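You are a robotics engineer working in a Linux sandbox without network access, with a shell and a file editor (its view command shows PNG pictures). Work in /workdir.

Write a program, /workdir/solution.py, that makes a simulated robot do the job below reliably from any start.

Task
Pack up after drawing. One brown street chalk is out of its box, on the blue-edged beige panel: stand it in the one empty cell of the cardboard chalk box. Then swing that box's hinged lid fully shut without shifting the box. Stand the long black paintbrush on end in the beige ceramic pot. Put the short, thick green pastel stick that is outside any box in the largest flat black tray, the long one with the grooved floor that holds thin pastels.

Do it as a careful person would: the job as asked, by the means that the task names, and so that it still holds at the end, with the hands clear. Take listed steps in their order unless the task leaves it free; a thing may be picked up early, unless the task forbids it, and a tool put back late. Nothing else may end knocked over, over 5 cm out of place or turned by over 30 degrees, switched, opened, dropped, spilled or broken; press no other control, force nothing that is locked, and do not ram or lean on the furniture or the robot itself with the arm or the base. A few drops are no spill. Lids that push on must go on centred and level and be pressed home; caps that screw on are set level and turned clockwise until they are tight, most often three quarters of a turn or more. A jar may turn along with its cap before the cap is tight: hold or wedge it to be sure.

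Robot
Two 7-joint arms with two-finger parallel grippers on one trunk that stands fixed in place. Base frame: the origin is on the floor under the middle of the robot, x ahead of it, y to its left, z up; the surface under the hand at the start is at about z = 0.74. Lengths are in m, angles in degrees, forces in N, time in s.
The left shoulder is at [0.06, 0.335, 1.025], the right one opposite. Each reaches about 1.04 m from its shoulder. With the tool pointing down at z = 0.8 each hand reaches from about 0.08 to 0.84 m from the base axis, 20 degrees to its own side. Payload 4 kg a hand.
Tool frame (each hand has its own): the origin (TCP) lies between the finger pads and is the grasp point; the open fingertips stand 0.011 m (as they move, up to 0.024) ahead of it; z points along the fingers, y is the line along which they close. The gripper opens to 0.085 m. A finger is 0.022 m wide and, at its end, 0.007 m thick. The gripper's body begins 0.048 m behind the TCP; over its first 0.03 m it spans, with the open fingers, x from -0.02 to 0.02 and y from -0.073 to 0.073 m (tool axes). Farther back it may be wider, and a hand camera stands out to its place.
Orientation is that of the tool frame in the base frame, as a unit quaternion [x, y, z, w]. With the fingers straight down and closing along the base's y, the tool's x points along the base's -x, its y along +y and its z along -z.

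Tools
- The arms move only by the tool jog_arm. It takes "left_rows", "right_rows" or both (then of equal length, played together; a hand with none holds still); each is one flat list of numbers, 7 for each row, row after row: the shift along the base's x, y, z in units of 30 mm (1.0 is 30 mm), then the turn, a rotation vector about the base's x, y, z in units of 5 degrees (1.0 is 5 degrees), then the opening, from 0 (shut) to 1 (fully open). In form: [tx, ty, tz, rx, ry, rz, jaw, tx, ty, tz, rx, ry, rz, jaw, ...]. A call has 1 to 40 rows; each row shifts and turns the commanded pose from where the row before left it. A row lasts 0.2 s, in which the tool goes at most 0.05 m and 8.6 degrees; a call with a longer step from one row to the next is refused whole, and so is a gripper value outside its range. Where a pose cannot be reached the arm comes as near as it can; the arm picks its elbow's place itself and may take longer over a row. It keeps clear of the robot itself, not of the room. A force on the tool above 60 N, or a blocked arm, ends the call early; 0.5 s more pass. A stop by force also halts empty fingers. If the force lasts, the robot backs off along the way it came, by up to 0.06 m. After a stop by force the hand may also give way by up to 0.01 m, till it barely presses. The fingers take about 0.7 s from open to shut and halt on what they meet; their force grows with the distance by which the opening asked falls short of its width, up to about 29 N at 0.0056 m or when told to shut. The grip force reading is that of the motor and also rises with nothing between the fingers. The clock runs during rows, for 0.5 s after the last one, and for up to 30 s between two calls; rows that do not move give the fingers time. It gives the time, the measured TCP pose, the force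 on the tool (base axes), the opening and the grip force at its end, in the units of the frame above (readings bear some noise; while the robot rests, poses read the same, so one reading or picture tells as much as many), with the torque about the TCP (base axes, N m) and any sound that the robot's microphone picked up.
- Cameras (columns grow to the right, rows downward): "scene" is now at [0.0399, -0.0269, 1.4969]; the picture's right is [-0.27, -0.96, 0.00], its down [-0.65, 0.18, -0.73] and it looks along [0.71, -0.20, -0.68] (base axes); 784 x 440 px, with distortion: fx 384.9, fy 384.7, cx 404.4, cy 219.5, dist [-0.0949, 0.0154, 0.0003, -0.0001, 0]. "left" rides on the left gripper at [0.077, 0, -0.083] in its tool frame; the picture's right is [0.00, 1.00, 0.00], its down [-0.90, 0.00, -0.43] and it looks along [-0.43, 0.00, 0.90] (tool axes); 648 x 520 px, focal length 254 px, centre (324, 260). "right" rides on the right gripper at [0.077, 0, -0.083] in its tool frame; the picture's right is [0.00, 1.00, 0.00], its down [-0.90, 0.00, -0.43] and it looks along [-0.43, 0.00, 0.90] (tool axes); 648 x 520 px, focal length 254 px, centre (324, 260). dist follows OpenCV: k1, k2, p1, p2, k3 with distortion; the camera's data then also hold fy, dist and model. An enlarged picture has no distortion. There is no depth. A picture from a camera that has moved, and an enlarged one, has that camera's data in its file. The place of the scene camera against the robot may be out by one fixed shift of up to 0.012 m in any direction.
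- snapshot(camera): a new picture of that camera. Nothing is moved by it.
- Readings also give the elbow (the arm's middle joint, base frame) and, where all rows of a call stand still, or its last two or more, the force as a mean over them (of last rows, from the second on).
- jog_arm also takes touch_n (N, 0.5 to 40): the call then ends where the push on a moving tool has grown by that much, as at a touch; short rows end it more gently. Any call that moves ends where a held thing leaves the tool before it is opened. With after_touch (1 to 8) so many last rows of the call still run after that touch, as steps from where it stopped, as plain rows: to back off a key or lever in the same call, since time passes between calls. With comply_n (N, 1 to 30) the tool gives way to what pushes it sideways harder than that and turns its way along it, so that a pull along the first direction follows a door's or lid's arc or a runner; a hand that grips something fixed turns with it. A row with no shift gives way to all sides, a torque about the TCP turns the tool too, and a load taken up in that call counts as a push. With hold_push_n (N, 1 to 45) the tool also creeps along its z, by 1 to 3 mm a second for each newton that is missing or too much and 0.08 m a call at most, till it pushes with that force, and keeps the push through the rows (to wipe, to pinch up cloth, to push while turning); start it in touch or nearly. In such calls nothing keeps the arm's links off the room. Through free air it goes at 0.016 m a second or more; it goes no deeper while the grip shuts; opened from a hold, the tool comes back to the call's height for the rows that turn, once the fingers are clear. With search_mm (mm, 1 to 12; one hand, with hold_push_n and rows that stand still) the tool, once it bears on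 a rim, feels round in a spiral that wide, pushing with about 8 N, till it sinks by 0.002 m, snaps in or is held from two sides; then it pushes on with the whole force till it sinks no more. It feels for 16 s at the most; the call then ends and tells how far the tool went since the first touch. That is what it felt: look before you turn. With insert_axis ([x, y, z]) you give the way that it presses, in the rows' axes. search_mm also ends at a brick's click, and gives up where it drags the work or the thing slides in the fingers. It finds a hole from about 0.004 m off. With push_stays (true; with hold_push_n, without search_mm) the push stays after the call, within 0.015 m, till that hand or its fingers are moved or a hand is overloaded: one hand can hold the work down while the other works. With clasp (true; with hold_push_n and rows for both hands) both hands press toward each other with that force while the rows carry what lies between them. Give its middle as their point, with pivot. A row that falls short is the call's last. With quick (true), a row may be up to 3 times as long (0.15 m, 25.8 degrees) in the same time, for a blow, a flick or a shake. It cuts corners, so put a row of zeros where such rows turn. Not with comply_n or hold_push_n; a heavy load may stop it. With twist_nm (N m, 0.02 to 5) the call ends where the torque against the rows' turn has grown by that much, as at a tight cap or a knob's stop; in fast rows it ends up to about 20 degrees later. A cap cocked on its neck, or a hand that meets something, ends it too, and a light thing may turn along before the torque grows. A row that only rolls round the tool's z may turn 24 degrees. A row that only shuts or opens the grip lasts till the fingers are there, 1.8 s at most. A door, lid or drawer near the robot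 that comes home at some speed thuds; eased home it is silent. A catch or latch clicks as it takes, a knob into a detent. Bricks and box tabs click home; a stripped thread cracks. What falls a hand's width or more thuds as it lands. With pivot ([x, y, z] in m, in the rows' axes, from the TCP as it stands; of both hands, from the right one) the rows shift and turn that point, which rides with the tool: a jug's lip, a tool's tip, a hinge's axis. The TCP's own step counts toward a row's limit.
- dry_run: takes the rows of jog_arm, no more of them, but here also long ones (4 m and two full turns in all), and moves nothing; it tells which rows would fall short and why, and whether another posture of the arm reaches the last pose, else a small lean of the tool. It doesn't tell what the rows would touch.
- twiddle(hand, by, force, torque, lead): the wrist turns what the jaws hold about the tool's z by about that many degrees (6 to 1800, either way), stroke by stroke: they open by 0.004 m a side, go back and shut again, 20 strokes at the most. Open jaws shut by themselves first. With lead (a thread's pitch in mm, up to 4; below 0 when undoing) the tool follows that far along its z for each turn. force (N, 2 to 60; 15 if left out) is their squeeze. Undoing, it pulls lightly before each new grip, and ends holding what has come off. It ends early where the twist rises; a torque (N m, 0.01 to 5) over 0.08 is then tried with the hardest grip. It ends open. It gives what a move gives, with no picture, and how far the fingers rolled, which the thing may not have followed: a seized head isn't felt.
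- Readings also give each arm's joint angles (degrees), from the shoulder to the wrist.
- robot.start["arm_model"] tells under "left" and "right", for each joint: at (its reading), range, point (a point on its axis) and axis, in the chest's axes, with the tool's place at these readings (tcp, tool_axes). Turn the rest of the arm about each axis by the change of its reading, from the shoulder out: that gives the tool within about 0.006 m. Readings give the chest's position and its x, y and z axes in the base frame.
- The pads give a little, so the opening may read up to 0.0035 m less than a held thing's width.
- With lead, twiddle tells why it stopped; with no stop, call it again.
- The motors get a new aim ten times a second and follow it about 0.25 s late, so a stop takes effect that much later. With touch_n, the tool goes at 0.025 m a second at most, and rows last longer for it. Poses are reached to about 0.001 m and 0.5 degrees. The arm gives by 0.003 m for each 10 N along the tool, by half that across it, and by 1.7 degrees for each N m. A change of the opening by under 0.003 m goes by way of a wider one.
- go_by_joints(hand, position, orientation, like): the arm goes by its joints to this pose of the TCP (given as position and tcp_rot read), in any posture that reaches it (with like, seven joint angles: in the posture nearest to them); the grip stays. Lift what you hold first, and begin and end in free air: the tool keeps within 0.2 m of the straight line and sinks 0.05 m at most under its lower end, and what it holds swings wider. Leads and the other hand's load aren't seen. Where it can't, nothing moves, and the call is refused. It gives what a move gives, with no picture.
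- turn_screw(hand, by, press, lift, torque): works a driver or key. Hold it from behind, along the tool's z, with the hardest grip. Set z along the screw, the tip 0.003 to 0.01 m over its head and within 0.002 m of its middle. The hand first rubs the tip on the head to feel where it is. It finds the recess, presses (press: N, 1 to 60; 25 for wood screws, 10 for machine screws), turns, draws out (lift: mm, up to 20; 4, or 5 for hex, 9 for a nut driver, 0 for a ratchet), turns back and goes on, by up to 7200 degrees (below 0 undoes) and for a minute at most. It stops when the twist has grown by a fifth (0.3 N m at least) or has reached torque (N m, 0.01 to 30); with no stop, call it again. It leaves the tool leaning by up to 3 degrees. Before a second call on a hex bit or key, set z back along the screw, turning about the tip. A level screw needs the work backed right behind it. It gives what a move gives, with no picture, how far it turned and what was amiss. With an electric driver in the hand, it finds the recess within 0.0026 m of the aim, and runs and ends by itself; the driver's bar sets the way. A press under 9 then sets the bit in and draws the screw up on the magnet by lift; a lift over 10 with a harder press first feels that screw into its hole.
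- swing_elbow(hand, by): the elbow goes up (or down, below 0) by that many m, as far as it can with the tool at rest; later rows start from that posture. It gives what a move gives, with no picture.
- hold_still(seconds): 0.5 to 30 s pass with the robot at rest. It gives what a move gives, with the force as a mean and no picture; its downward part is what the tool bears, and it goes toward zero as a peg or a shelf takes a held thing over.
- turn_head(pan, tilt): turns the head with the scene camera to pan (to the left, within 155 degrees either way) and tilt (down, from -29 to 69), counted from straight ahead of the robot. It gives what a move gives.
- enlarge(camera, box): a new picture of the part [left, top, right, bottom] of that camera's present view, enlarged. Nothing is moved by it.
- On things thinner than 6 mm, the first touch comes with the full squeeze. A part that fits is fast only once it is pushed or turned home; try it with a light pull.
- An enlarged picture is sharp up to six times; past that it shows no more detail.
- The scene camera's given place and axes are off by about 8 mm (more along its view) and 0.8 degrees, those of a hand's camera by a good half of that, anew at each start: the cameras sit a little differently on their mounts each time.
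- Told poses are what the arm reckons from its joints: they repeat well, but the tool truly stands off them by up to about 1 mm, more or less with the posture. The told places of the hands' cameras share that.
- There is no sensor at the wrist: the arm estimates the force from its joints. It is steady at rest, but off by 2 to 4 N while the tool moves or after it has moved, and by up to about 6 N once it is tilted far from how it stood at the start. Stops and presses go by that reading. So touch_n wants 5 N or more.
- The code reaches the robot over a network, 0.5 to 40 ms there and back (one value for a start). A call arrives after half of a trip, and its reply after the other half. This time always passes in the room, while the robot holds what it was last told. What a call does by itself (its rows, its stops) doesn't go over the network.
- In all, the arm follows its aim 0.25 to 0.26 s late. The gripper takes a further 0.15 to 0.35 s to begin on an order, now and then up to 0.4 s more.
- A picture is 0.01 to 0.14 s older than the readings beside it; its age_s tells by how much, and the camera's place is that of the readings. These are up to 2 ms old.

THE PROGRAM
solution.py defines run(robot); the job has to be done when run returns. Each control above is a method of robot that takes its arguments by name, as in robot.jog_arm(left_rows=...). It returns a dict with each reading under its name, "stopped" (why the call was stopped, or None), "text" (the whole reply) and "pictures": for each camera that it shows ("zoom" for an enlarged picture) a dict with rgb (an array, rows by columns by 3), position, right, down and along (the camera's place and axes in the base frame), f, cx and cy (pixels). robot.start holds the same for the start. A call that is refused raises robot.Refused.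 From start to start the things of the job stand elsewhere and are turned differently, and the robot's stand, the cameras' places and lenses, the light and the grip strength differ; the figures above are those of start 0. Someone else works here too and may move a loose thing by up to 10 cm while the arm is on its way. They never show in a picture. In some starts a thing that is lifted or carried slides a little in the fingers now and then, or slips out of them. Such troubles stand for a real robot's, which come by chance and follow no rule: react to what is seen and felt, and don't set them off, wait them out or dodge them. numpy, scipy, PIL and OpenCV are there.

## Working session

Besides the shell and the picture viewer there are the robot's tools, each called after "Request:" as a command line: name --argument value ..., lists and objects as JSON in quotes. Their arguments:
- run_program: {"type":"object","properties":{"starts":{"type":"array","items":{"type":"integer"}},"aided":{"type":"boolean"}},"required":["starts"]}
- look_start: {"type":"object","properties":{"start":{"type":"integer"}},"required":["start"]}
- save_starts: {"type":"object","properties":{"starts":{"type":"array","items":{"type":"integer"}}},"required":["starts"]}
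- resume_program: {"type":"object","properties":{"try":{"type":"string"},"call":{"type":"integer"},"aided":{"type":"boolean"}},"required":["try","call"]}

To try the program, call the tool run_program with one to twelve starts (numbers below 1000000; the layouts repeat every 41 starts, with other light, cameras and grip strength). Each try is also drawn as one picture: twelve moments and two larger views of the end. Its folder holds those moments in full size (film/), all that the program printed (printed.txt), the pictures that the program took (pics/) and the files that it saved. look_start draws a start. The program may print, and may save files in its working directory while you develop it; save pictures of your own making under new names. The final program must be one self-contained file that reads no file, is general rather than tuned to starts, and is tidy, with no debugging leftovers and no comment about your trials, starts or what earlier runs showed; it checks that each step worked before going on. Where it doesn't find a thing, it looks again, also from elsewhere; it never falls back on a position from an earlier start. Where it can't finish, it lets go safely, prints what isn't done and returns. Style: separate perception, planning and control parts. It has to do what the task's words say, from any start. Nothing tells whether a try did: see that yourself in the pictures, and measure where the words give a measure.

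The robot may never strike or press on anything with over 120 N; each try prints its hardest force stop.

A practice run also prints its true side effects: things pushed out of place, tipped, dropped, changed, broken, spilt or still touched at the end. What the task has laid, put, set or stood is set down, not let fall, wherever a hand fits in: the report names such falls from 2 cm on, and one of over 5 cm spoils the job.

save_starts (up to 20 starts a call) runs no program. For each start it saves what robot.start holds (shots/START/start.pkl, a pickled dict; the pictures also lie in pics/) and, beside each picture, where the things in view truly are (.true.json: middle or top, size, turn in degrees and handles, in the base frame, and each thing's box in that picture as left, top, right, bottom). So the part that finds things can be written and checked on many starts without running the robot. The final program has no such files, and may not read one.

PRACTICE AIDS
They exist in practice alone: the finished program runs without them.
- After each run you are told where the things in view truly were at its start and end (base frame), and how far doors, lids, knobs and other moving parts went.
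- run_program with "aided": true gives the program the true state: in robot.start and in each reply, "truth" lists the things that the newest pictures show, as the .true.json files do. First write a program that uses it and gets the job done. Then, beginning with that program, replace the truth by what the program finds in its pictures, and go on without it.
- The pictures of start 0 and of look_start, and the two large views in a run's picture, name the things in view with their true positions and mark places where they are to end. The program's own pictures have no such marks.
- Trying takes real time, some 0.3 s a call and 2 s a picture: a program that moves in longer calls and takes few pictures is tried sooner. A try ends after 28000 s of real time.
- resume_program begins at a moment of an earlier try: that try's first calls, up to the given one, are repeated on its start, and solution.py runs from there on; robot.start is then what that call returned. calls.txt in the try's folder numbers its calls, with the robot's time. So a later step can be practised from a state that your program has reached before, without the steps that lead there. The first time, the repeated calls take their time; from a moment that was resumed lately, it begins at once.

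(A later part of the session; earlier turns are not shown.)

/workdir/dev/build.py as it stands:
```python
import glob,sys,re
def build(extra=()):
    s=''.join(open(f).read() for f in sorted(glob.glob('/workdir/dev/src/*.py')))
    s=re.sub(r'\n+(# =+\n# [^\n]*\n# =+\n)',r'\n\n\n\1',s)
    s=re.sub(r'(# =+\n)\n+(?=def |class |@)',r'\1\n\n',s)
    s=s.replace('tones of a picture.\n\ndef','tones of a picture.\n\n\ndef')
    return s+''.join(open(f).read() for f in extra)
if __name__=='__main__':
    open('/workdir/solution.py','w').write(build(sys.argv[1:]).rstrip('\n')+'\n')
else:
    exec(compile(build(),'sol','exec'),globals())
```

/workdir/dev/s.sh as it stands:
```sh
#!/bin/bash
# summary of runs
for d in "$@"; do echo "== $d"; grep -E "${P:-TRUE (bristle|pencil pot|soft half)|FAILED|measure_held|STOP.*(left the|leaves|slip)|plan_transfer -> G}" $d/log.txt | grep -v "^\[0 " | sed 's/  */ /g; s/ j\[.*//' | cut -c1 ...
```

View /tmp/m.png

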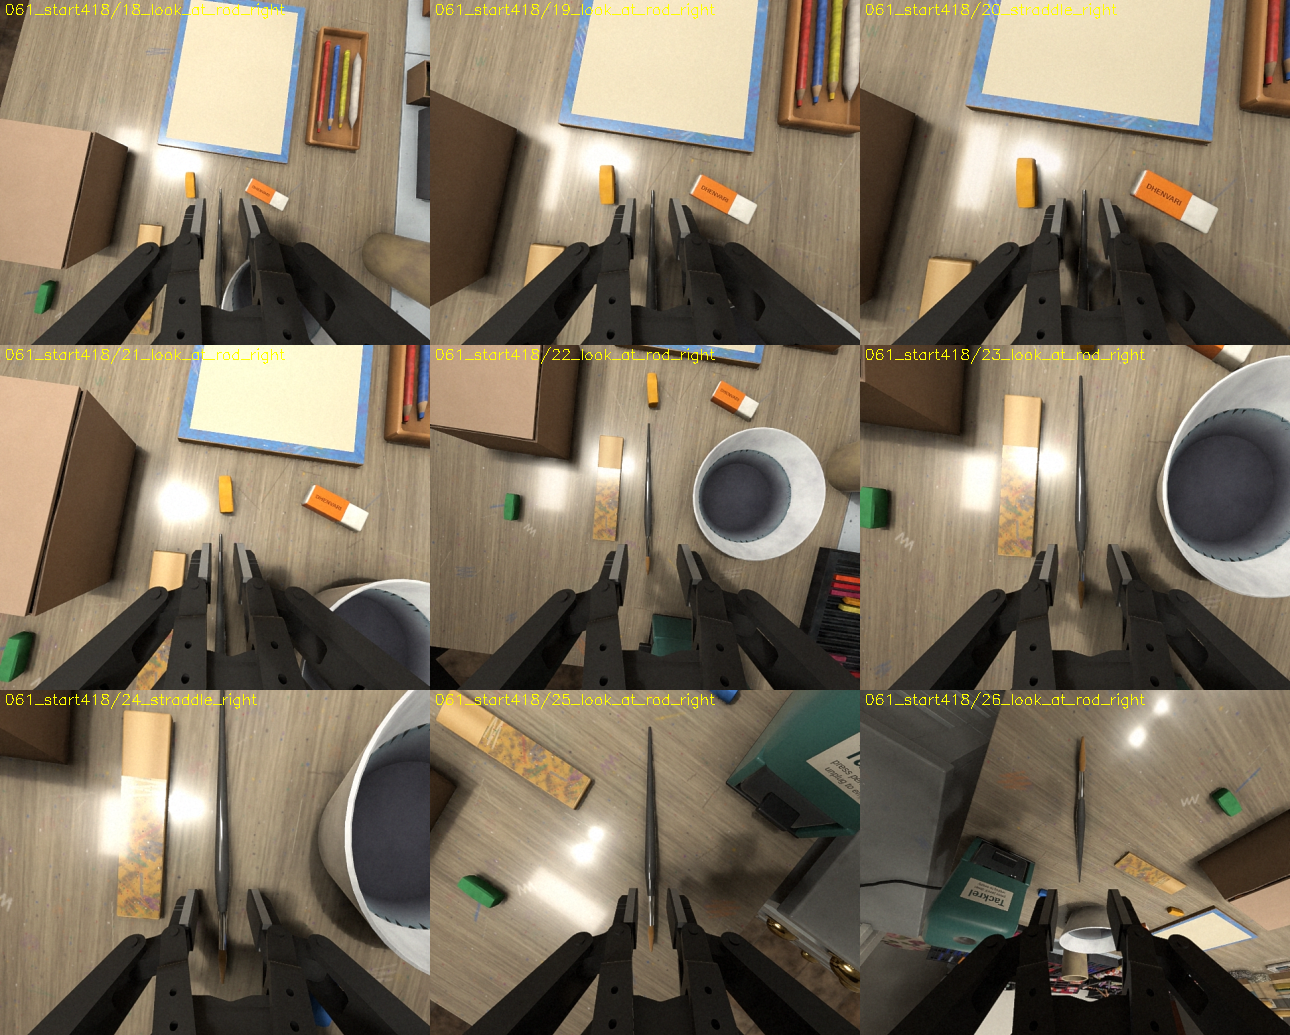

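```bash
cd /workdir/dev; ls; ls src; wc -l src/*.py; cat v.sh; cat res_brush.py; ls /workdir/runs | tail -20
```

```text
aided.py
base.py
build.py
cal.py
cal2.py
cal3.py
cal4.py
cal5.py
cal6.py
cal7.py
cats.py
cmaps.py
ed.py
exp1.py
exp2.py
exp3.py
exp4.py
exp_park.py
exp_rel.py
herr.py
m.py
mont.py
movetest.py
nudgetest.py
pk.py
plantest.py
pm.py
pt.py
res_brush.py
res_droop.py
res_elbow.py
res_hover.py
res_look.py
res_once.py
res_steps.py
s.sh
sight.py
slidetest.py
solution_v1.py
solution_v3_12of12.py
solution_v5.py
spy.py
src
src_before_tidy
src_old
src_v1
src_v2
src_v5
t.py
t1.py
t2.py
t3.py
t37.py
t418.py
tab.py
v.sh
00_head.py
10_geometry.py
20_views.py
21_outlines.py
22_box.py
23_rods.py
24_desk.py
25_scene.py
30_planning.py
35_grasps.py
40_control.py
45_eyes.py
50_task.py
    48 src/00_head.py
   210 src/10_geometry.py
   114 src/20_views.py
   181 src/21_outlines.py
   117 src/22_box.py
   160 src/23_rods.py
   132 src/24_desk.py
    50 src/25_scene.py
   289 src/30_planning.py
   351 src/35_grasps.py
   302 src/40_control.py
   182 src/45_eyes.py
   292 src/50_task.py
  2428 total
#!/bin/bash
grep -v "measure_lying\|TRUE \(hard\|square\|blunt\|pencil t\|fixa\|large\|shav\|elec\|chalk\|slot\|sanded\)\|pot_near\|seek_pot\|survey\|black_in\|brush_is_in\|measure_pot\|calibrate\|STOP.*as much as" $1/log.txt | sed 's/  */ /g; s/ j\[.*//' | cut -c1-140

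_run=run
def run(robot):
    robot.hold_still(seconds=0.5)
    rs=[robot.snapshot(camera=c) for c in('scene','left','right')]
    robot.start['pictures']={k:v for r in rs for k,v in r['pictures'].items()}
    SH=next((np.array(t['pivot'])-[0.691,0.0865,0.816])*[1,1,0] for t in rs[0]['truth'] if t['name']=='chalk box lid')
    def part(self):
        self.scene.box=Box(Pose(np.array([0.6505,0.1275,0])+SH,turn(UP*-135)),0,(1,0))
        self.attempt("look round", self.look_round)
        self.scene.pot=seek_pot(self.eyes.head); arm=self.rig.arms[1]; self.ready_camera(arm)
        self.mover.come_down(arm, facing(arm.chain, self.scene.pot, 0.1, 0.125, (50, 40)), FULL_OPENING)
        self.eyes.measure_pot(arm); self.look_round()
        self.achieve("stand the brush in the pot", self.stand_brush, self.eyes.brush_is_in_pot)
    Job.run=part
    _run(robot)
053_start367
054_start367
055_start367
056_start367
057_start367
058_start367
059_start410
059_start411
059_start412
059_start413
059_start414
059_start415
059_start416
059_start417
059_start418
059_start419
059_start420
059_start421
060_start418
061_start418
```

```bash
cd /workdir/dev; cat src/50*.py
```

```text
# ======================================================================================
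# The task
# ======================================================================================

ATTEMPTS = 5
UNREADABLE = (ValueError, IndexError, cv2.error)    # what a picture that shows nothing of use may raise


class Job:
    def __init__(self, robot):
        self.rig, self.scene = Rig(robot), Scene()
        self.eyes, self.mover = Eyes(self.rig, self.scene), Mover(self.rig, self.scene)

    def nearest_arm(self, point):
        return min(self.rig.arms, key=lambda arm: np.linalg.norm(point - arm.chain.shoulder))

    # Finding and taking things

    def look_round(self):
        self.mover.park(self.rig.arms)
        if self.eyes.head.desk is None:
            self.eyes.face_desk()
        self.eyes.survey()

    def ready_camera(self, arm):
        """Calibrates a hand's camera before its first use."""
        if self.eyes.hands[arm].desk is not None:
            return
        for spot in backdrops(self.scene, arm.chain):
            self.mover.come_down(arm, facing(arm.chain, spot, 0.0, 0.12, (65, 80)), FULL_OPENING)
            if self.eyes.calibrate(arm):
                return
        raise Failed(f"the {arm.side} hand's camera doesn't show the fingertips clearly")

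    def search(self, name, seek):
        """Seeks a thing with the head's camera, then with the hands' from several places."""
        found = seek(self.eyes.head)
        for arm in self.rig.arms:
            for point in lookouts(arm.chain):
                if found is None:
                    self.ready_camera(arm)
                    self.mover.come_down(arm, facing(arm.chain, point, 0.0, 0.0, (65, 80)), FULL_OPENING)
                    found = seek(self.eyes.hands[arm])
        if found is None:
            raise Failed(f"the {name} isn't found")
        return found

    def find_rod(self, kind):
        return self.search(kind.name, lambda camera: seek_rod(camera, kind, self.scene.box))

    def fetch(self, arm, kind, rod, grasps, goals, plunge=0.0):
        """Takes a lying rod in a way that leads to one of the goals, and gives that goal.

        A rod that can't be taken so where it lies is first brought to a place where it can.
        """
        for _ in range(ATTEMPTS + 2):
            carrier, plan = arm, plan_transfer(self.mover.router(arm), self.scene, rod, grasps, goals, plunge)
            direct = plan is not None
            if not direct:
                carrier, plan = self.plan_detour(arm, kind, rod, min(grasps, key=lambda grasp: grasp.cost))
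            if isinstance(plan, Rake):
                self.mover.rake(carrier, plan)
                self.look_round()
                rod = self.find_rod(kind)
                continue
            rod, arrived = self.home_in(carrier, kind, rod, plan)
            if not arrived:
                continue
            if isinstance(plan, Slide):
                rod = self.mover.slide(carrier, rod, plan)
            else:
                self.mover.pick_up(carrier, rod, plan.grasp)
                if direct:
                    return plan.goal
                rod = self.mover.set_down(plan.goal)
            rod = self.look_at_rod(carrier, kind, kind.lying(rod.centre, heading_of(rod.axis), DESK_Z))
        raise Failed(f"the {kind.name} doesn't stay where it can be taken")

    def plan_detour(self, arm, kind, rod, last_grasp):
        """Gives a hand and its plan to bring the rod to a place where it is easier to take.

        It is carried or slid there. It is raked only if the fingers can't get round it or find their way blocked.
        """
        relay = partial(plan_relay, rests=desk_rests(self.scene, self.mover.router(arm), rod, last_grasp))
        ways = [(relay, False), (plan_slide, False), (plan_slide, True), (plan_rake, False), (relay, True),
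                (plan_rake, True)]
        if len(self.scene.snags) > 1:
            ways.sort(key=lambda way: way != (plan_rake, False))
        carriers = sorted(self.rig.arms, key=lambda other: other is not arm)
        for (planner, slack), carrier in itertools.product(ways, carriers):
            plan = planner(self.mover.router(carrier, slack), self.scene, rod)
            if plan:
                return carrier, plan
        raise Failed(f"neither hand can take the {kind.name} where it lies")

    def look_at_rod(self, arm, kind, guess):
        rod = rod_near(self.eyes.hands[arm].whole(), kind, guess, self.scene.box)
        if rod is None:
            raise Failed(f"the {kind.name} is no longer where it was seen")
        return rod

    def home_in(self, arm, kind, rod, transfer):
        """Brings the open fingers round a rod, looking on the way.

        Gives the rod as last seen and whether the fingers are round it; they aren't if it lies too far from the plan.
        """
        grasp, planned = transfer.grasp, transfer.grasp.pose(rod)
        router = self.mover.router(arm, slack=True)
        self.ready_camera(arm)
        self.mover.enter(arm, transfer.entry, transfer.entry_joints, grasp.opening(rod))
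        for height in (0.12, 0.035, 0.035, 0.035):
            aimed = grasp.pose(rod)
            self.mover.travel(arm, router.above(aimed, height))
            rod = self.look_at_rod(arm, kind, rod)
            pose = grasp.pose(rod)
            if not (pose.is_near(planned, 0.02, 15) and with_room(router, self.scene, rod, [grasp])):
                break
            if height < 0.1 and pose.is_near(aimed, 0.005, 5):
                if self.straddle(arm, kind, rod, pose):
                    return rod, True
                arm.line(router.above(pose, height), 0.012)
        return rod, False

    def straddle(self, arm, kind, rod, pose):
        """Lowers the open fingers round a rod; tells whether they got down and it is still there."""
        if not self.mover.reach_down(arm, pose, 0.004):
            return False
        seen = measure_lying(self.eyes.hands[arm].whole(), kind, rod)
        return seen is None or np.linalg.norm(seen.centre - rod.centre) < 0.01

    # The chalk

    def stand_chalk(self):
        scene = self.scene
        scene.box = self.search("open chalk box", seek_box)
        arm = self.nearest_arm(scene.box.middle)
        chalk = self.find_rod(CHALK)
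        self.ready_camera(arm)
        self.mover.come_down(arm, box_viewing_poses(scene.box), FULL_OPENING)
        self.eyes.inspect_box(arm)
        self.fetch(arm, CHALK, chalk, standing_grasps(),
                   lambda grasp, rod: [(chalk_over_cell(scene.box, grasp.held(rod), 0.04), 0.0)], plunge=0.09)
        load = self.mover.load
        self.mover.carry(chalk_over_cell(scene.box, load.held, 0.04))
        for _ in range(ATTEMPTS):
            self.hover_over_cell(load)
            if self.insert_chalk(arm, scene.box, load.held.towards(UP)):
                self.mover.release()
                arm.line(arm.pose.raised(0.09), 0.012)
                return
            arm.line(arm.pose.raised(0.04), 0.012)
        raise Failed("the chalk doesn't go into its cell")

    def hover_over_cell(self, load):
        """Brings the chalk's foot just over the empty cell, measuring until the aim holds."""
        arm = load.arm
        for _ in range(ATTEMPTS):
            load.held = self.eyes.chalk_at_box(arm, load.held)
            hover = chalk_over_cell(self.scene.box, load.held, 0.01)
            if arm.pose.is_near(hover, 0.004, 2):
                return
            arm.line(hover, 0.012, GUARD_FORCE)
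        raise Failed("the chalk doesn't keep still over its cell")

    def insert_chalk(self, arm, box, held):
        """Lowers the chalk into the cell until the fingers meet its neighbours; tells whether it went in."""
        def foot():
            return (box.pose.inverse() @ arm.pose).apply(held.at(held.length / 2)) - [*box.cell_xy(*box.empty_cell), 0]

        def shift_to(x, y):
            arm.settle(arm.pose.moved(box.pose.R @ ([x, y, 0] - foot() * [1, 1, 0])))

        def sinks_to(z, step):
            return not arm.line(arm.pose.raised(z - foot()[2]), step, TOUCH_FORCE)

        inward = -np.sign(box.cell_xy(*box.empty_cell)[1])
        arm.line(chalk_over_cell(box, held, 0.004), 0.004)
        shift_to(0, 0.0008 * inward)
        if not sinks_to(DIVIDER_Z + 0.004, 0.0012):
            return False
        for x, y in ((0, -0.0003), (0, -0.0013), (0.0012, -0.0003), (-0.0012, -0.0003), (0, 0.0008)):
            shift_to(x, y * inward)
            if sinks_to(DIVIDER_Z - 0.009, 0.0008):
                sinks_to(BOX_FLOOR_Z + 0.01, 0.002)
                return True
            arm.line(arm.pose.raised(0.005), 0.002)
        return False

    # The lid

    def shut_lid(self):
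        """Hooks the shut fingers behind the lid, follows its arc and eases it home."""
        box = self.scene.box
        arm = self.nearest_arm(box.middle)
        self.mover.come_down(arm, lid_poses(box, [box.lid_angle], 0.04, 0.17), 0.0)
        if arm.line(lid_poses(box, [box.lid_angle], 0.04)[0], 0.012, GUARD_FORCE):
            raise Failed("the hand met something behind the lid")
        if arm.follow(lid_poses(box, np.arange(box.lid_angle, 6, -3.0)), GUARD_FORCE):
            raise Failed("the lid is held up on its way")
        arm.line(lid_poses(box, [0], -0.002)[0], 0.0008, TOUCH_FORCE)

    # The brush

    def stand_brush(self):
        scene = self.scene
        scene.brush_top, scene.pot = None, self.search("pot", seek_pot)
        arm = self.nearest_arm(scene.pot)
        brush = self.find_rod(BRUSH)
        self.ready_camera(arm)
        self.mover.come_down(arm, facing(arm.chain, scene.pot, 0.1, 0.125, (50, 40)), FULL_OPENING)
        self.eyes.measure_pot(arm)
        ahead = heading_of(scene.pot - arm.chain.shoulder)
        hover = self.fetch(arm, BRUSH, brush, brush_grasps(),
                           lambda grasp, rod: brush_over_pot(scene.pot, grasp.held(rod), ahead), BRUSH_DROP)
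        load = self.mover.load
        goal = brush_in_pot(self.hover_over_pot(load, hover), load.held)
        self.mover.lower(goal, 0.02)
        self.mover.release()
        scene.brush_top = load.held.carried(goal).at(0.05)
        arm.line(arm.pose.moved(-0.08 * arm.pose.R[:, 2]), 0.015)

    def look_at_pot(self, load):
        """Measures the pot and the held brush; if need be with the elbow out of the way, then from farther back."""
        arm = load.arm
        back = arm.pose.moved(0.11 * unit((arm.chain.shoulder - arm.pose.p) * [1, 1, 0]))
        for make_way in (lambda: None, arm.lift_elbow, lambda: arm.line(back, 0.015)):
            make_way()
            if self.eyes.brush_at_pot(load):
                return
        raise Failed("the pot and the brush's foot aren't both seen")

    def hover_over_pot(self, load, hover):
        """Brings the brush's foot over the pot, measuring both until the aim holds. Gives that aim."""
        arm, scene = load.arm, self.scene
        self.mover.carry(hover)
        for _ in range(ATTEMPTS):
            self.look_at_pot(load)
            last, router = hover, self.mover.router(arm)
            aims = [(pose, cost) for pose, cost in brush_over_pot(scene.pot, load.held, heading_of(hover.R[:, 2]))
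                    if router.fits(pose, self.mover.body(arm))]
            if not aims:
                raise Failed("the pot is out of reach as the brush is held")
            hover = min(aims, key=lambda item: item[1])[0]
            arm.line(hover, 0.015)
            if hover.is_near(last, 0.006, 3):
                return hover
        raise Failed("the brush doesn't keep still over the pot")

    # The pastel stick

    def put_stick(self):
        scene = self.scene
        shoulders = [arm.chain.shoulder for arm in self.rig.arms]
        stick = self.find_rod(STICK)
        scene.tray_spot = self.search("tray's empty part", lambda camera: seek_tray_spot(camera, shoulders))
        arm, rests = self.nearest_arm(scene.tray_spot.middle), tray_rests(scene.tray_spot)
        self.mover.set_down(self.fetch(arm, STICK, stick, fetching_grasps(stick),
                                       lambda grasp, rod: lay_down_poses(grasp, rod, rests)))

    # Running the steps

    def attempt(self, name, action):
        """Runs an action and gives its result; if it fails, tells why and gives None."""
        try:
            return action()
        except (Failed, *UNREADABLE) as trouble:
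            print(f"{name}: {trouble}")
            return None

    def achieve(self, name, step, check):
        """Tries a step until the cameras show it done; tells whether they did."""
        for _ in range(ATTEMPTS):
            for action in (step, self.mover.free_hands, self.look_round):
                self.attempt(name, action)
            if self.attempt(name, check):
                return True
        print(f"Not done: {name}")
        return False

    def run(self):
        self.attempt("look round", self.look_round)
        if self.achieve("stand the chalk in its box", self.stand_chalk, self.eyes.box_is_full):
            self.achieve("shut the lid", self.shut_lid, self.eyes.lid_is_shut)
        else:
            print("Not done: shut the lid")
        self.achieve("stand the brush in the pot", self.stand_brush, self.eyes.brush_is_in_pot)
        self.achieve("put the green stick in the tray", self.put_stick, self.eyes.stick_is_in_tray)


def run(robot):
    Job(robot).run()
```

```bash
cd /workdir/dev; cat src/35*.py
```

```text
# ======================================================================================
# Planning: grasps and set-downs
# ======================================================================================

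TIP_GAP = 0.0018        # the fingertips stay this far above what a rod lies on
THIN_RADIUS = 0.01      # a thinner rod needs all the depth of grip that it can get
THIN_TIP_GAP = 0.0001


@dataclass
class Grasp:
    """A way to take a lying rod. The tool's heading is the rod's heading plus `skew`."""
    skew: float
    dip: float
    camera_up: bool
    station: float = 0.0    # where along the rod the middle of the pads bears
    cost: float = 0.0
    spare: float = 0.026    # how much wider than the rod the fingers open

    @property
    def by_ends(self):
        return abs(wrapped(self.skew, 180)) > 55

    def width(self, rod):
        return rod.length if self.by_ends else 2 * rod.radius

    def opening(self, rod):
        slant = abs(np.sin(np.radians(self.skew))) * rod.length
        return min(FULL_OPENING, max(self.width(rod), slant) + self.spare)

    def pose(self, rod):
        """The tool pose with the fingertips just above the support and the pads centred on the station."""
        sin, cos = np.sin(np.radians(self.dip)), np.cos(np.radians(self.dip))
        lead = fingertip_lead(self.width(rod))
        corner_ahead, corner_below = lead * cos - PAD_HALF_WIDTH * sin, lead * sin + PAD_HALF_WIDTH * cos
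        depth = rod.radius - (TIP_GAP if rod.radius > THIN_RADIUS else THIN_TIP_GAP)
        ahead = min(depth * sin / max(cos, 1e-6), 2 * PAD_HALF_WIDTH * sin)
        chord_middle = corner_ahead + (ahead - depth * cos / sin) / 2
        heading = heading_of(rod.axis) + self.skew
        tcp = rod.at(self.station) - chord_middle * level(heading) + (corner_below - depth) * UP
        return Pose(tcp, aim(heading, self.dip, self.camera_up))

    def held(self, rod, tool=None):
        """The rod in the tool's frame, once the fingers have centred it and squared it to their pads."""
        held = rod.carried((tool or self.pose(rod)).inverse())
        axis = unit(held.axis * ([0, 1, 0] if self.by_ends else [1, 0, 1]))
        return replace(held, centre=held.centre * [1, 0, 1], axis=axis)


CHALK_DIP = 35.0        # the hand leans this much from the chalk's line, at the desk and in the box
CHALK_STATION = 0.027   # the pads hold the chalk this far from its middle


def either_way(*angles):
    return [0, *(sign * angle for angle in angles for sign in (-1, 1))]


def also_narrow(grasps):
    """The grasps, and at a cost the same with the fingers barely open, for tight places."""
    return [*grasps, *(replace(grasp, spare=0.013, cost=grasp.cost + 0.8) for grasp in grasps)]


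def fetching_grasps(rod):
    """Ways to take a rod to lay it down elsewhere; a skewed grasp drags it, so it costs more."""
    if rod.length < FULL_OPENING:
        ways = ([(side, extra, 0.0) for side in (0, 180) for extra in either_way(15, 30)]
                + [(side, extra, 0.0) for side in (90, 270) for extra in either_way(4, 8, 12, 16, 20, 26)])
    else:
        ways = [(side, 0, station) for side in (0, 180) for station in (-0.1, *np.arange(-0.09, 0.1, 0.015), 0.1)]
    return also_narrow([Grasp(side + extra, dip, camera_up, station,
                              abs(extra) / 5 + abs(station) / 0.04 + ((dip - 70) / 40) ** 2 + side % 180 / 180)
                        for side, extra, station in ways
                        for dip in (28, 40, 50, 60, 70, 80, 90) for camera_up in (True, False)])


def standing_grasps():
    """Ways to take the chalk by one end, so that the rest of it can go down into a cell."""
    return [Grasp(0, CHALK_DIP, True, -CHALK_STATION), Grasp(180, CHALK_DIP, True, CHALK_STATION)]


def brush_grasps():
    """Ways to take the brush on its thick part, so that the camera is over the bristles and sees the other end."""
    return also_narrow([Grasp(180, dip, False, station, abs(dip - 70) / 12 + abs(station - BRUSH_BELLY) / 0.02)
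                        for dip in (76, 70, 60) for station in (BRUSH_BELLY, 0.035, 0.017, 0.05)])


def lay_down_poses(grasp, rod, targets):
    """Tool poses, each with a cost, that lay a grasped rod as one of the (rod, cost) targets."""
    pose, held = grasp.pose(rod), grasp.held(rod)
    heading = heading_of(pose.R @ held.axis)
    for (target, cost), flip in itertools.product(targets, (0, 180)):
        for roll in either_way(15, 30) if grasp.by_ends else (0,):
            R = turn(UP * (heading_of(target.axis) + flip - heading)) @ turn(level(heading) * roll) @ pose.R
            down = Pose(target.centre - R @ held.centre, R)
            if down.apply(hand_points(grasp.width(rod)))[:, 2].min() > target.foot_z:
                reversed_brush = flip and is_brush(rod)
                yield down, cost + abs(roll) / 100 * (1 + abs(wrapped(grasp.skew, 90)) / 3) + 3 * reversed_brush


@dataclass
class Transfer:
    """A planned pick and carry."""
    grasp: Grasp
    entry: Pose
    entry_joints: np.ndarray
    goal: Pose


def with_room(router, scene, rod, grasps):
    """The grasps for which the hand has room at the rod, as (cost, grasp), the cheapest first."""
    options = []
    for grasp in grasps:
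        pose, opening = grasp.pose(rod), grasp.opening(rod)
        body = hand_points(opening)
        if (router.fits(pose, body) and pose.apply(body)[:, 2].min() > rod.foot_z
                and not scene.snagged(fingertips(pose, opening))):
            fingers = pose.apply(finger_points(opening))
            clutter = scene.clutter_under(fingers[fingers[:, 2] < rod.foot_z + 0.016], rod)
            if clutter == 0 or router.slack or not is_brush(rod):
                options.append((grasp.cost + 2 * router.relief.crowding(pose.apply(body)) + 6 * clutter
                                + max(router.chain.reach(pose) - EASY_REACH, 0) / 0.03, grasp))
    return sorted(options, key=lambda item: item[0])


def plan_transfer(router, scene, rod, grasps, goals, plunge=0.0, patience=14):
    """The cheapest grasp and arm posture from which the rod can be carried to a goal, or None.

    goals(grasp, rod) yields (tool pose, cost). From the goal the hand has to be able to go down by `plunge`.
    """
    relief, chain, best = router.relief, router.chain, None
    for cost, grasp in with_room(router, scene, rod, grasps):
        if patience == 0 or (best and best[0] < cost + 1):
            break
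        pose, hand, held = grasp.pose(rod), hand_points(grasp.width(rod)), grasp.held(rod)
        loaded = np.vstack([hand, load_points(held)])
        ends = sorted(((extra + relief.crowding(goal.apply(loaded)) + max(chain.reach(goal) - EASY_REACH, 0) / 0.02
                        + pose.gap_to(goal)[1] / 200, goal)
                       for goal, extra in goals(grasp, rod) if router.fits(goal, loaded)), key=lambda item: item[0])
        lifted = router.lifted(pose, loaded) if ends else None
        if lifted is None:
            continue
        patience -= 1
        for joints, entry_joints, strain in router.ways_in(pose, hand_points(grasp.opening(rod))):
            lift = router.route(joints, pose, [lifted], hand)
            for extra, goal in ends[:3] if lift else ():
                carry = router.carry(lift[1], lifted, goal, hand, held, scene.spots_to_shun())
                if carry and router.route(carry[1], goal, [goal.raised(-plunge)], hand[hand[:, 2] < -0.03]):
                    total = cost + extra + max(strain, carry[2]) / 2
                    if best is None or total < best[0]:
                        best = total, Transfer(grasp, router.entry(pose), entry_joints, goal)
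                    break


def plan_relay(router, scene, rod, rests):
    """A way to lay a rod down as one of the rests, or None. It is taken by its very end only as a last resort."""
    grasps = [grasp for grasp in fetching_grasps(rod) if router.slack or abs(grasp.station) < 0.08]
    return plan_transfer(router, scene, rod, grasps, partial(lay_down_poses, targets=rests))


def balance_point(rod):
    return BRUSH_BELLY if is_brush(rod) else 0.0


def roomiest_shifts(relief, scene, rod, shifts):
    """Shifts of a lying rod, the one first that gives most room round its grip; with each, whether its way is clear."""
    bare = ~scene.clutter | own_clutter(DESK_GRID.points(DESK_Z), rod)
    low = room_in(bare, DESK_GRID) - room_in(~bare, DESK_GRID)
    tall = room_in(relief.tight < DESK_Z + 0.001, relief.grid)
    line = rod.at(np.linspace(-0.5, 0.5, 30) * rod.length)
    needed = np.minimum(low[DESK_GRID.index(line)] - 0.002, rod.radius + 0.001)
    grip, options = rod.at(balance_point(rod) + np.array([-0.01, 0.02])), []
    for shift in shifts:
        swept = line + np.linspace(0.1, 1, 10)[:, None, None] * shift
        on_way = low[DESK_GRID.index(swept)]
        round_grip = np.minimum(low[DESK_GRID.index(grip + shift)], tall[relief.grid.index(grip + shift)] - 0.015)
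        merit = np.minimum(round_grip, 0.04).mean() + 3 * np.minimum(on_way, 0.015).mean() - np.linalg.norm(shift) / 20
        options.append((merit, shift, (on_way > needed).all() and scene.bowl_gap(np.vstack(swept[2:])) > rod.radius))
    return [option[1:] for option in sorted(options, key=lambda option: -option[0])]


@dataclass
class Slide:
    """A planned way to take a lying rod and draw it over the desk."""
    grasp: Grasp
    entry: Pose
    entry_joints: np.ndarray
    shift: np.ndarray


def plan_slide(router, scene, rod, patience=14):
    """A way to take a rod wherever the fingers fit and draw it, touching nothing, to more room; or None."""
    shifts = [way * level(heading) for way in (0.03, 0.045, 0.06, 0.075) for heading in range(0, 360, 10)]
    clear = [shift for shift, is_clear in roomiest_shifts(router.relief, scene, rod, shifts) if is_clear]
    for _, grasp in with_room(router, scene, rod, fetching_grasps(rod))[:patience] if clear else ():
        pose, opening = grasp.pose(rod), grasp.opening(rod)
        body, fingers = hand_points(opening), pose.apply(finger_points(grasp.width(rod)))
        tips = fingers[fingers[:, 2] < rod.foot_z + 0.016]
        free = [shift for shift in clear[:12]
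                if max(scene.clutter_under(tips + part * shift, rod) for part in np.linspace(0.25, 1, 4))
                <= scene.clutter_under(tips, rod)]
        for (joints, entry_joints, _), shift in itertools.product(router.ways_in(pose, body) if free else (), free):
            if router.route(joints, pose, [pose.moved(shift), router.above(pose.moved(shift), 0.04)], body):
                return Slide(grasp, router.entry(pose), entry_joints, shift)
    return None


RAKE_GAP, RAKE_DIVE = 0.004, 0.08


@dataclass
class Rake:
    """A planned way to dive behind a lying rod with the shut fingers and draw it sideways."""
    entry: Pose
    entry_joints: np.ndarray
    low: Pose
    stroke: np.ndarray


def backed_off(pose):
    return pose.moved(-RAKE_DIVE * pose.R[:, 2])


def raking_poses(rod, way):
    """Tool poses, each with a cost, that put the shut fingertips just above the support and just beyond the rod."""
    stations = np.linspace(-0.45, 0.45, 25) * rod.length if rod.length > FULL_OPENING else [0.0]
    for skew, dip, camera_up in itertools.product(either_way(30, 60, 90), (50, 60, 70, 80), (True, False)):
        R = aim(heading_of(-way) + skew, dip, camera_up)
        fingers = finger_points(0.0) @ R.T
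        lowest = fingers[:, 2].min()
        tips = fingers[fingers[:, 2] < lowest + 2 * rod.radius]
        beyond = (tips @ way).max() + rod.radius + RAKE_GAP
        for station in stations:
            tcp = rod.at(station - tips.mean(0) @ rod.axis) - beyond * way
            yield (Pose(np.r_[tcp[:2], rod.foot_z + 0.001 - lowest], R),
                   abs(station - balance_point(rod)) / 0.03 + abs(skew) / 120 + abs(dip - 65) / 50)


def plan_rake(router, scene, rod, patience=30):
    """The cheapest way to rake a rod to where it has more room, or None."""
    sideways = [way * np.cross(UP, rod.axis) for way in either_way(0.025, 0.035, 0.045)[1:]]
    shift, _ = max(roomiest_shifts(router.relief, scene, rod, sideways), key=lambda option: option[1])
    way = unit(shift)
    stroke = shift + RAKE_GAP * way
    under_rim = Router(router.chain, Relief(scene.box, replace(scene, bowl=None).columns()), router.slack)
    body, options = hand_points(0.0), []
    for low, cost in raking_poses(rod, way):
        if router.fits(backed_off(low), body) and under_rim.fits(low, body) and not scene.snagged(fingertips(low, 0)):
            gap = min(scene.bowl_gap(pose.apply(body)) for pose in between(backed_off(low), low, 0.01))
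            if gap > (0.003 if router.slack else 0.007):
                fingers = low.apply(finger_points(0.0))
                tips = fingers[fingers[:, 2] < rod.foot_z + 0.016]
                clutter = sum(scene.clutter_under(tips + part * stroke, rod) for part in (0, 0.7, 1))
                options.append((cost + 4 * clutter + max(0.015 - gap, 0) / 0.01, low))
    for _, low in sorted(options, key=lambda item: item[0])[:patience]:
        start, end = backed_off(low), low.moved(stroke)
        for joints, entry_joints, _ in router.ways_in(start, body):
            if under_rim.route(joints, start, [low, end, backed_off(end)], body):
                return Rake(router.entry(start), entry_joints, low, stroke)
    return None


def chalk_over_cell(box, held, gap, slant=0.0):
    """The tool pose that holds the chalk upright over the empty cell, its foot `gap` above the box's rim."""
    R = aim(heading_of(box.back) + slant, 90 - CHALK_DIP, False)
    down = held.towards(UP)
    R = turn(swing(R @ down.axis, -UP)) @ R
    return Pose(box.cell_point(BOX_RIM_Z + gap) - R @ down.at(held.length / 2), R)


BRUSH_LEAN = 5.0        # a brush that leans on the rim as steeply as this doesn't slide
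BRUSH_PLAY = 0.0012     # it is let go this far from the rim, so that it doesn't press on the pot
BRUSH_DROP = 0.11       # from where its foot waits over the pot down to the pot's floor


def brush_over_pot(pot, held, ahead):
    """Tool poses, each with a cost, that hold the leaning brush with its foot over the pot's middle."""
    for extra in either_way(15, 30):
        R = aim(ahead + extra, BRUSH_LEAN, True)
        R = turn(swing(R @ held.axis, R[:, 0])) @ R
        foot = np.r_[pot[:2], POT_FLOOR_Z + BRUSH_DROP]
        yield Pose(foot - R @ held.at(-held.length / 2), R), abs(extra) / 40


def brush_in_pot(hover, held):
    """From a pose over the pot, the tool pose that stands the brush on the floor and close to the rim."""
    gap = POT_BORE - BRUSH_RADIUS - BRUSH_PLAY - (POT_RIM_Z - POT_FLOOR_Z) * np.tan(np.radians(BRUSH_LEAN))
    return hover.moved(gap * unit(hover.R @ held.axis * [1, 1, 0]) - BRUSH_DROP * UP)


def desk_rests(scene, router, rod, grasp):
    """Ways for a rod to lie on the bare desk so that this grasp is easy, each with a cost."""
    room, body = room_in(~scene.clutter, DESK_GRID), hand_points(FULL_OPENING)
    spots = DESK_GRID.points(DESK_Z + rod.radius)[::15, ::15][room[::15, ::15] > 0.035]
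    stations, crowding, rests = np.linspace(-0.5, 0.5, 9) * rod.length, router.relief.crowding, []
    for spot in spots:
        for heading in np.arange(-60, 61, 15) + heading_of(spot - router.chain.shoulder) - grasp.skew:
            rest = replace(rod, centre=spot, axis=level(heading))
            pose, gap = grasp.pose(rest), room[DESK_GRID.index(rest.at(stations))].min()
            if gap > 0.018 and router.chain.reach(pose) < EASY_REACH - 0.02 and not crowding(pose.apply(body)):
                rests.append((rest, np.linalg.norm(spot - rod.centre) / 0.3 + max(0.05 - gap, 0) / 0.015))
    return sorted(rests, key=lambda item: item[1])[:150]


def tray_rests(spot):
    """Ways for the stick to lie in the tray, each with a cost; across the grooves it lies best."""
    return [(STICK.lying(spot.middle, spot.groove_heading + slant, TRAY_FLOOR_Z), 0.8 * (abs(slant) < 30))
            for slant in range(-75, 91, 15)]


def lid_poses(box, angles, off=0.012, radius=0.10):
    """Tool poses that put the shut fingertips `off` outside the lid at each of these angles."""
    R = aim(heading_of(box.back) + 35, 65, False)
    return [Pose(box.lid_point(0.0, radius, angle, off) - fingertip_lead(0.0) * R[:, 2], R) for angle in angles]


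# ======================================================================================
# Planning: where to look from
# ======================================================================================

def parking_pose(chain):
    """Beside the head's view of the desk."""
    side = np.sign(chain.shoulder[1])
    return Pose(np.array([0.27, 0.42 * side, 1.15]), aim(20 * side, 90, True))


def facing(chain, point, back, height, dips):
    """Poses from which the hand's camera looks down on a point that lies `back` ahead of the TCP."""
    ahead = heading_of(point - chain.shoulder)
    return [chain.drawn_in(Pose(point - back * level(ahead + extra) + height * UP, aim(ahead + extra, dip, True)))
            for extra in either_way(25) for dip in dips]


def box_viewing_poses(box):
    return [Pose(box.middle - 0.03 * box.back + 0.13 * UP, aim(heading_of(box.back) + extra, dip, False))
            for extra in (0, 20, -20) for dip in (62, 75)]


def backdrops(scene, chain):
    """The widest bare parts of the desk in easy reach, the best first."""
    distance = np.linalg.norm((DESK_GRID.points(DESK_Z) - chain.shoulder)[..., :2], axis=-1)
    score = share_around(~scene.clutter, DESK_GRID, 0.06) * (distance > 0.4) * (distance < 0.8)
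    return [DESK_GRID.point(column, row, DESK_Z) for row, column in peaks(score, DESK_GRID, 0.08, 0.2)][:4]


def lookouts(chain):
    """Points over the desk from which one hand's camera sees all that the hand can reach."""
    side = np.sign(chain.shoulder[1])
    return [np.array([x, 0.2 * side, ENTRY_Z]) for x in (0.55, 0.85)]
```

```bash
cd /workdir/dev; cat src/40*.py; python3 build.py spy.py res_brush.py
```

```text
# ======================================================================================
# Control
# ======================================================================================

ROW_SHIFT, ROW_TURN, ROWS_PER_CALL = 0.03, 5.0, 40
GUARD_FORCE, TOUCH_FORCE = 8.0, 5.0


class Failed(Exception):
    """A step did not work; the message tells what was seen or felt."""


class Rig:
    """The link to the robot, with its newest readings."""

    def __init__(self, robot):
        self.robot, self.readings = robot, robot.start
        chest = Pose.of(robot.start["chest position"], robot.start["chest axes"])
        self.arms = [Arm(self, side, Chain(robot.start["arm_model"][side], chest)) for side in ("left", "right")]

    def command(self, name, **arguments):
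        """Runs one control and tells why it stopped early, if it did."""
        try:
            self.readings = getattr(self.robot, name)(**arguments)
        except self.robot.Refused as refusal:
            raise Failed(f"{name} was refused: {refusal}") from refusal
        return self.readings["stopped"]

    def wait(self, seconds):
        self.command("hold_still", seconds=seconds)


class Camera:
    """One of the robot's cameras, with what has been learnt of its errors and its colours."""

    def __init__(self, rig, name, arm=None):
        self.rig, self.name, self.arm = rig, name, arm
        self.told = View.of(rig.robot.start["pictures"][name])
        self.mount = arm.pose.inverse() @ self.told.camera if arm else None
        self.fix, self.desk = Pose(np.zeros(3), np.eye(3)), None

    def corrected(self, view):
        return replace(view, camera=view.camera @ self.fix, desk=self.desk)

    def steady(self):
        """Lets a hand come to rest, so that its readings tell where its camera is."""
        if self.arm:
            self.rig.wait(0.5)
            self.told = replace(self.told, camera=self.arm.pose @ self.mount)

    def whole(self):
        self.steady()
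        view = View.of(self.rig.robot.snapshot(camera=self.name)["pictures"][self.name])
        self.told = replace(view, camera=self.told.camera) if self.arm else view
        return self.corrected(self.told)

    def close_up(self, points):
        """An enlarged picture of the part of the view that holds the points."""
        self.steady()
        size = np.array(self.told.rgb.shape[1::-1], float)
        pixels = np.clip(self.corrected(self.told).project(points), 0, size)
        low, high = pixels.min(0), pixels.max(0)
        half = size / 2 * np.clip(((high - low) / size).max(), 1 / 6, 1)
        middle = np.clip((low + high) / 2, half, size - half)
        box = [int(round(edge)) for edge in (*(middle - half), *(middle + half))]
        view = View.of(self.rig.robot.enlarge(camera=self.name, box=box)["pictures"]["zoom"])
        return self.corrected(replace(view, camera=self.told.camera) if self.arm else view)

    def close_up_around(self, point, reach):
        return self.close_up(point + reach * np.array([level(heading) for heading in range(0, 360, 45)]))

    def adopt(self, true_pose):
        """Learns the camera's error from its true pose at the newest picture."""
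        self.fix = self.told.camera.inverse() @ true_pose


class Arm:
    def __init__(self, rig, side, chain):
        self.rig, self.side, self.chain = rig, side, chain
        self.jaw = min(self.width / FULL_OPENING, 1.0)

    def reading(self, name):
        return np.array(self.rig.readings[f"{self.side}_{name}"], float)

    @property
    def pose(self):
        return Pose(self.reading("position"), Rotation.from_quat(self.reading("tcp_rot")).as_matrix())

    @property
    def joints(self):
        return self.reading("joint angles")

    @property
    def width(self):
        return float(self.reading("width"))

    def jog(self, rows, **options):
        numbers = [float(number) for row in rows for number in (*row, self.jaw)]
        return self.rig.command("jog_arm", **{f"{self.side}_rows": numbers}, **options)

    def follow(self, poses, touch=None):
        """Goes through poses, one a row. With `touch` (N), tells whether a touch ended the move or held it back."""
        options = {"touch_n": touch} if touch else {}
        poses = list(poses)
        while poses:
            rows, last = [], self.pose
            while poses and len(rows) < ROWS_PER_CALL:
                step = between(last, poses[0], 0.045, 8.0)
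                rows.append([*(step[0].p - last.p) / ROW_SHIFT, *turn_vector(step[0].R @ last.R.T) / ROW_TURN])
                last = step[0] if len(step) > 1 else poses.pop(0)
            stopped = self.jog(rows, **options)
            distance, angle = self.pose.gap_to(last)
            if touch and ("as much as was asked" in stopped if stopped else distance > 0.006):
                return True
            if stopped or distance > 0.012 or angle > 4:
                raise Failed(stopped or f"the {self.side} hand fell short by {distance:.3f} m and {angle:.0f} degrees")
        return False

    def line(self, pose, step=0.03, touch=None):
        return self.follow(between(self.pose, pose, step), touch)

    def settle(self, pose, slack=0.0004, tries=4):
        """Edges the tool sideways until it stands within `slack` of the pose, as seen from above."""
        for _ in range(tries):
            miss = (pose.p - self.pose.p) * [1, 1, 0]
            if np.linalg.norm(miss) <= slack:
                break
            self.jog([[*0.7 * miss / ROW_SHIFT, 0, 0, 0]])

    def set_opening(self, opening):
        self.jaw = float(np.clip(opening / FULL_OPENING, 0, 1))
        self.jog([[0] * 6] * 4)

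    def lift_elbow(self):
        """Swings the elbow as high as it goes while the tool keeps still."""
        self.rig.command("swing_elbow", hand=self.side, by=0.2)

    def take_posture(self, pose, joints):
        """Goes to a pose by the joints; if the arm finds no way into this posture, into the nearest easy one."""
        go = partial(self.rig.command, "go_by_joints", hand=self.side, position=pose.p.tolist(),
                     orientation=Rotation.from_matrix(pose.R).as_quat().tolist())
        try:
            stopped = go(like=joints.tolist())
        except Failed:
            nearest = min(self.chain.postures(pose), key=lambda other: np.linalg.norm(other - self.joints))
            stopped = go(like=nearest.tolist())
        if stopped or self.pose.gap_to(pose)[0] > 0.01:
            raise Failed(stopped or f"the {self.side} hand did not arrive")


@dataclass
class Load:
    """A rod in a hand."""
    arm: Arm
    held: Rod       # in the tool's frame
    home: Pose      # where the tool was when it took the rod


class Mover:
    """Moves one arm at a time clear of the scene, and keeps track of what it holds."""

    def __init__(self, rig, scene):
        self.rig, self.scene = rig, scene
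        self.load = None

    def router(self, arm, slack=False):
        return Router(arm.chain, Relief(self.scene.box, self.scene.columns()), slack)

    def body(self, arm):
        points = hand_points(arm.width)
        return np.vstack([points, load_points(self.load.held)]) if self.load else points

    def rise(self, arm):
        start = arm.pose
        if start.p[2] < ENTRY_Z - 0.01:
            arm.follow([arm.chain.drawn_in(pose, max(EASY_REACH, arm.chain.reach(start) - (pose.p[2] - start.p[2]) / 5))
                        for pose in between(start, start.raised(ENTRY_Z - start.p[2]))])

    def park(self, arms):
        for arm in arms:
            pose = parking_pose(arm.chain)
            if arm.pose.gap_to(pose)[0] > 0.02:
                self.rise(arm)
                arm.take_posture(pose, arm.chain.postures(pose)[0])

    def enter(self, arm, entry, joints, opening=None):
        """Brings the arm into a posture high above the desk, with the other arm out of the way."""
        self.park(other for other in self.rig.arms if other is not arm)
        self.rise(arm)
        if opening is not None and abs(arm.width - opening) > 0.003:
            arm.set_opening(opening)
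        arm.take_posture(entry, joints)

    def travel(self, arm, pose):
        found = self.router(arm, slack=True).route(arm.joints, arm.pose, [pose], self.body(arm))
        if found is None:
            raise Failed(f"there is no clear way for the {arm.side} hand")
        arm.follow(found[0])

    def come_down(self, arm, poses, opening=None):
        """Comes from above to one of the poses; an early one is taken unless it strains the arm."""
        router, body = self.router(arm), self.body(arm) if opening is None else hand_points(opening)
        ways = [(strain + 0.1 * rank, pose, joints)
                for rank, pose in enumerate(poses) for _, joints, strain in router.ways_in(pose, body)]
        if not ways:
            raise Failed(f"the {arm.side} hand can't get where it is needed")
        _, pose, joints = min(ways, key=lambda way: way[0])
        self.enter(arm, router.entry(pose), joints, opening)
        self.travel(arm, pose)

    def carry(self, goal):
        arm, held, shun = self.load.arm, self.load.held, self.scene.spots_to_shun()
        for slack in (False, True):
            found = self.router(arm, slack).carry(arm.joints, arm.pose, goal, hand_points(arm.width), held, shun)
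            if found:
                arm.follow(found[0])
                return
        self.come_down(arm, [goal])

    def reach_down(self, arm, pose, leeway):
        """Lowers empty fingers to a pose; tells whether they came within `leeway` of it, and notes the place if not."""
        if arm.line(pose, 0.005, GUARD_FORCE):
            if arm.pose.p[2] > pose.p[2] + leeway:
                self.scene.snags += (fingertips(pose, arm.width),)
                return False
            arm.line(arm.pose.raised(0.0012))
        return True

    def grip(self, arm, rod, grasp):
        """Shuts the fingers on a rod. Gives the rod in the tool's frame."""
        arm.set_opening(0)
        if not -0.0105 < arm.width - grasp.width(rod) < 0.006:
            raise Failed(f"the fingers shut to {arm.width:.4f} m, not to {grasp.width(rod):.4f} m")
        self.scene.snags = ()
        return grasp.held(rod, arm.pose)

    def pick_up(self, arm, rod, grasp):
        self.load = Load(arm, self.grip(arm, rod, grasp), arm.pose)
        lifts = (self.router(arm, slack).lifted(arm.pose, self.body(arm)) for slack in (False, True))
        arm.line(next(filter(None, lifts), arm.pose.raised(0.035)), 0.012)

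    def slide(self, arm, rod, slide):
        """Draws a rod over the desk in the fingers and lifts the hand off it. Gives the rod as it should lie now."""
        held = self.grip(arm, rod, slide.grasp)
        arm.line(arm.pose.raised(0.0015))
        arm.line(arm.pose.moved(slide.shift), 0.005, GUARD_FORCE)
        rod = held.carried(arm.pose)
        arm.set_opening(arm.width + 0.012)
        arm.line(self.router(arm).above(arm.pose, 0.04), 0.012)
        return rod

    def rake(self, arm, rake):
        """Draws a rod over the desk with the fingertips, no farther than it goes lightly."""
        self.enter(arm, rake.entry, rake.entry_joints, 0.0)
        self.travel(arm, backed_off(rake.low))
        if self.reach_down(arm, rake.low, 0.007):
            arm.line(arm.pose.moved(rake.stroke), 0.004, GUARD_FORCE)
            arm.line(arm.pose.moved(-0.003 * unit(rake.stroke)))
            self.scene.snags = ()
        arm.line(backed_off(arm.pose), 0.012)

    def release(self):
        arm, self.load = self.load.arm, None
        arm.set_opening(arm.width + 0.012)

    def lower(self, goal, leeway):
        """Lowers the load from just above a goal until it rests; a touch more than `leeway` above the goal fails."""
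        arm = self.load.arm
        for _ in range(3):
            if not arm.line(goal.raised(0.008), 0.005, GUARD_FORCE):
                arm.line(goal.raised(-0.008), 0.0015, TOUCH_FORCE)
            if arm.pose.p[2] < goal.p[2] + leeway:
                return
            arm.line(arm.pose.raised(0.01), 0.005)
        raise Failed("the load met something on its way down")

    def set_down(self, goal):
        """Lays the load down and lifts the hand off it. Gives the rod as it should lie now."""
        arm = self.load.arm
        self.carry(self.router(arm).above(goal, 0.03))
        self.lower(goal, 0.015)
        rod = self.load.held.carried(goal)
        self.release()
        arm.line(self.router(arm).above(arm.pose, 0.04), 0.012)
        return rod

    def free_hands(self):
        """Lays a load back where it was taken, or else on what is under it, and opens empty fingers."""
        if self.load and self.load.arm.width > 0.003:
            arm = self.load.arm
            try:
                arm.line(self.router(arm).above(arm.pose, 0.06), 0.012)
                self.set_down(self.load.home)
            except Failed:
                if self.load:
                    arm.line(arm.pose.raised(DESK_Z - arm.pose.p[2]), 0.005, TOUCH_FORCE)
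                    self.release()
        self.load = None
        for arm in self.rig.arms:
            if arm.jaw == 0:
                arm.set_opening(arm.width + 0.012)
```

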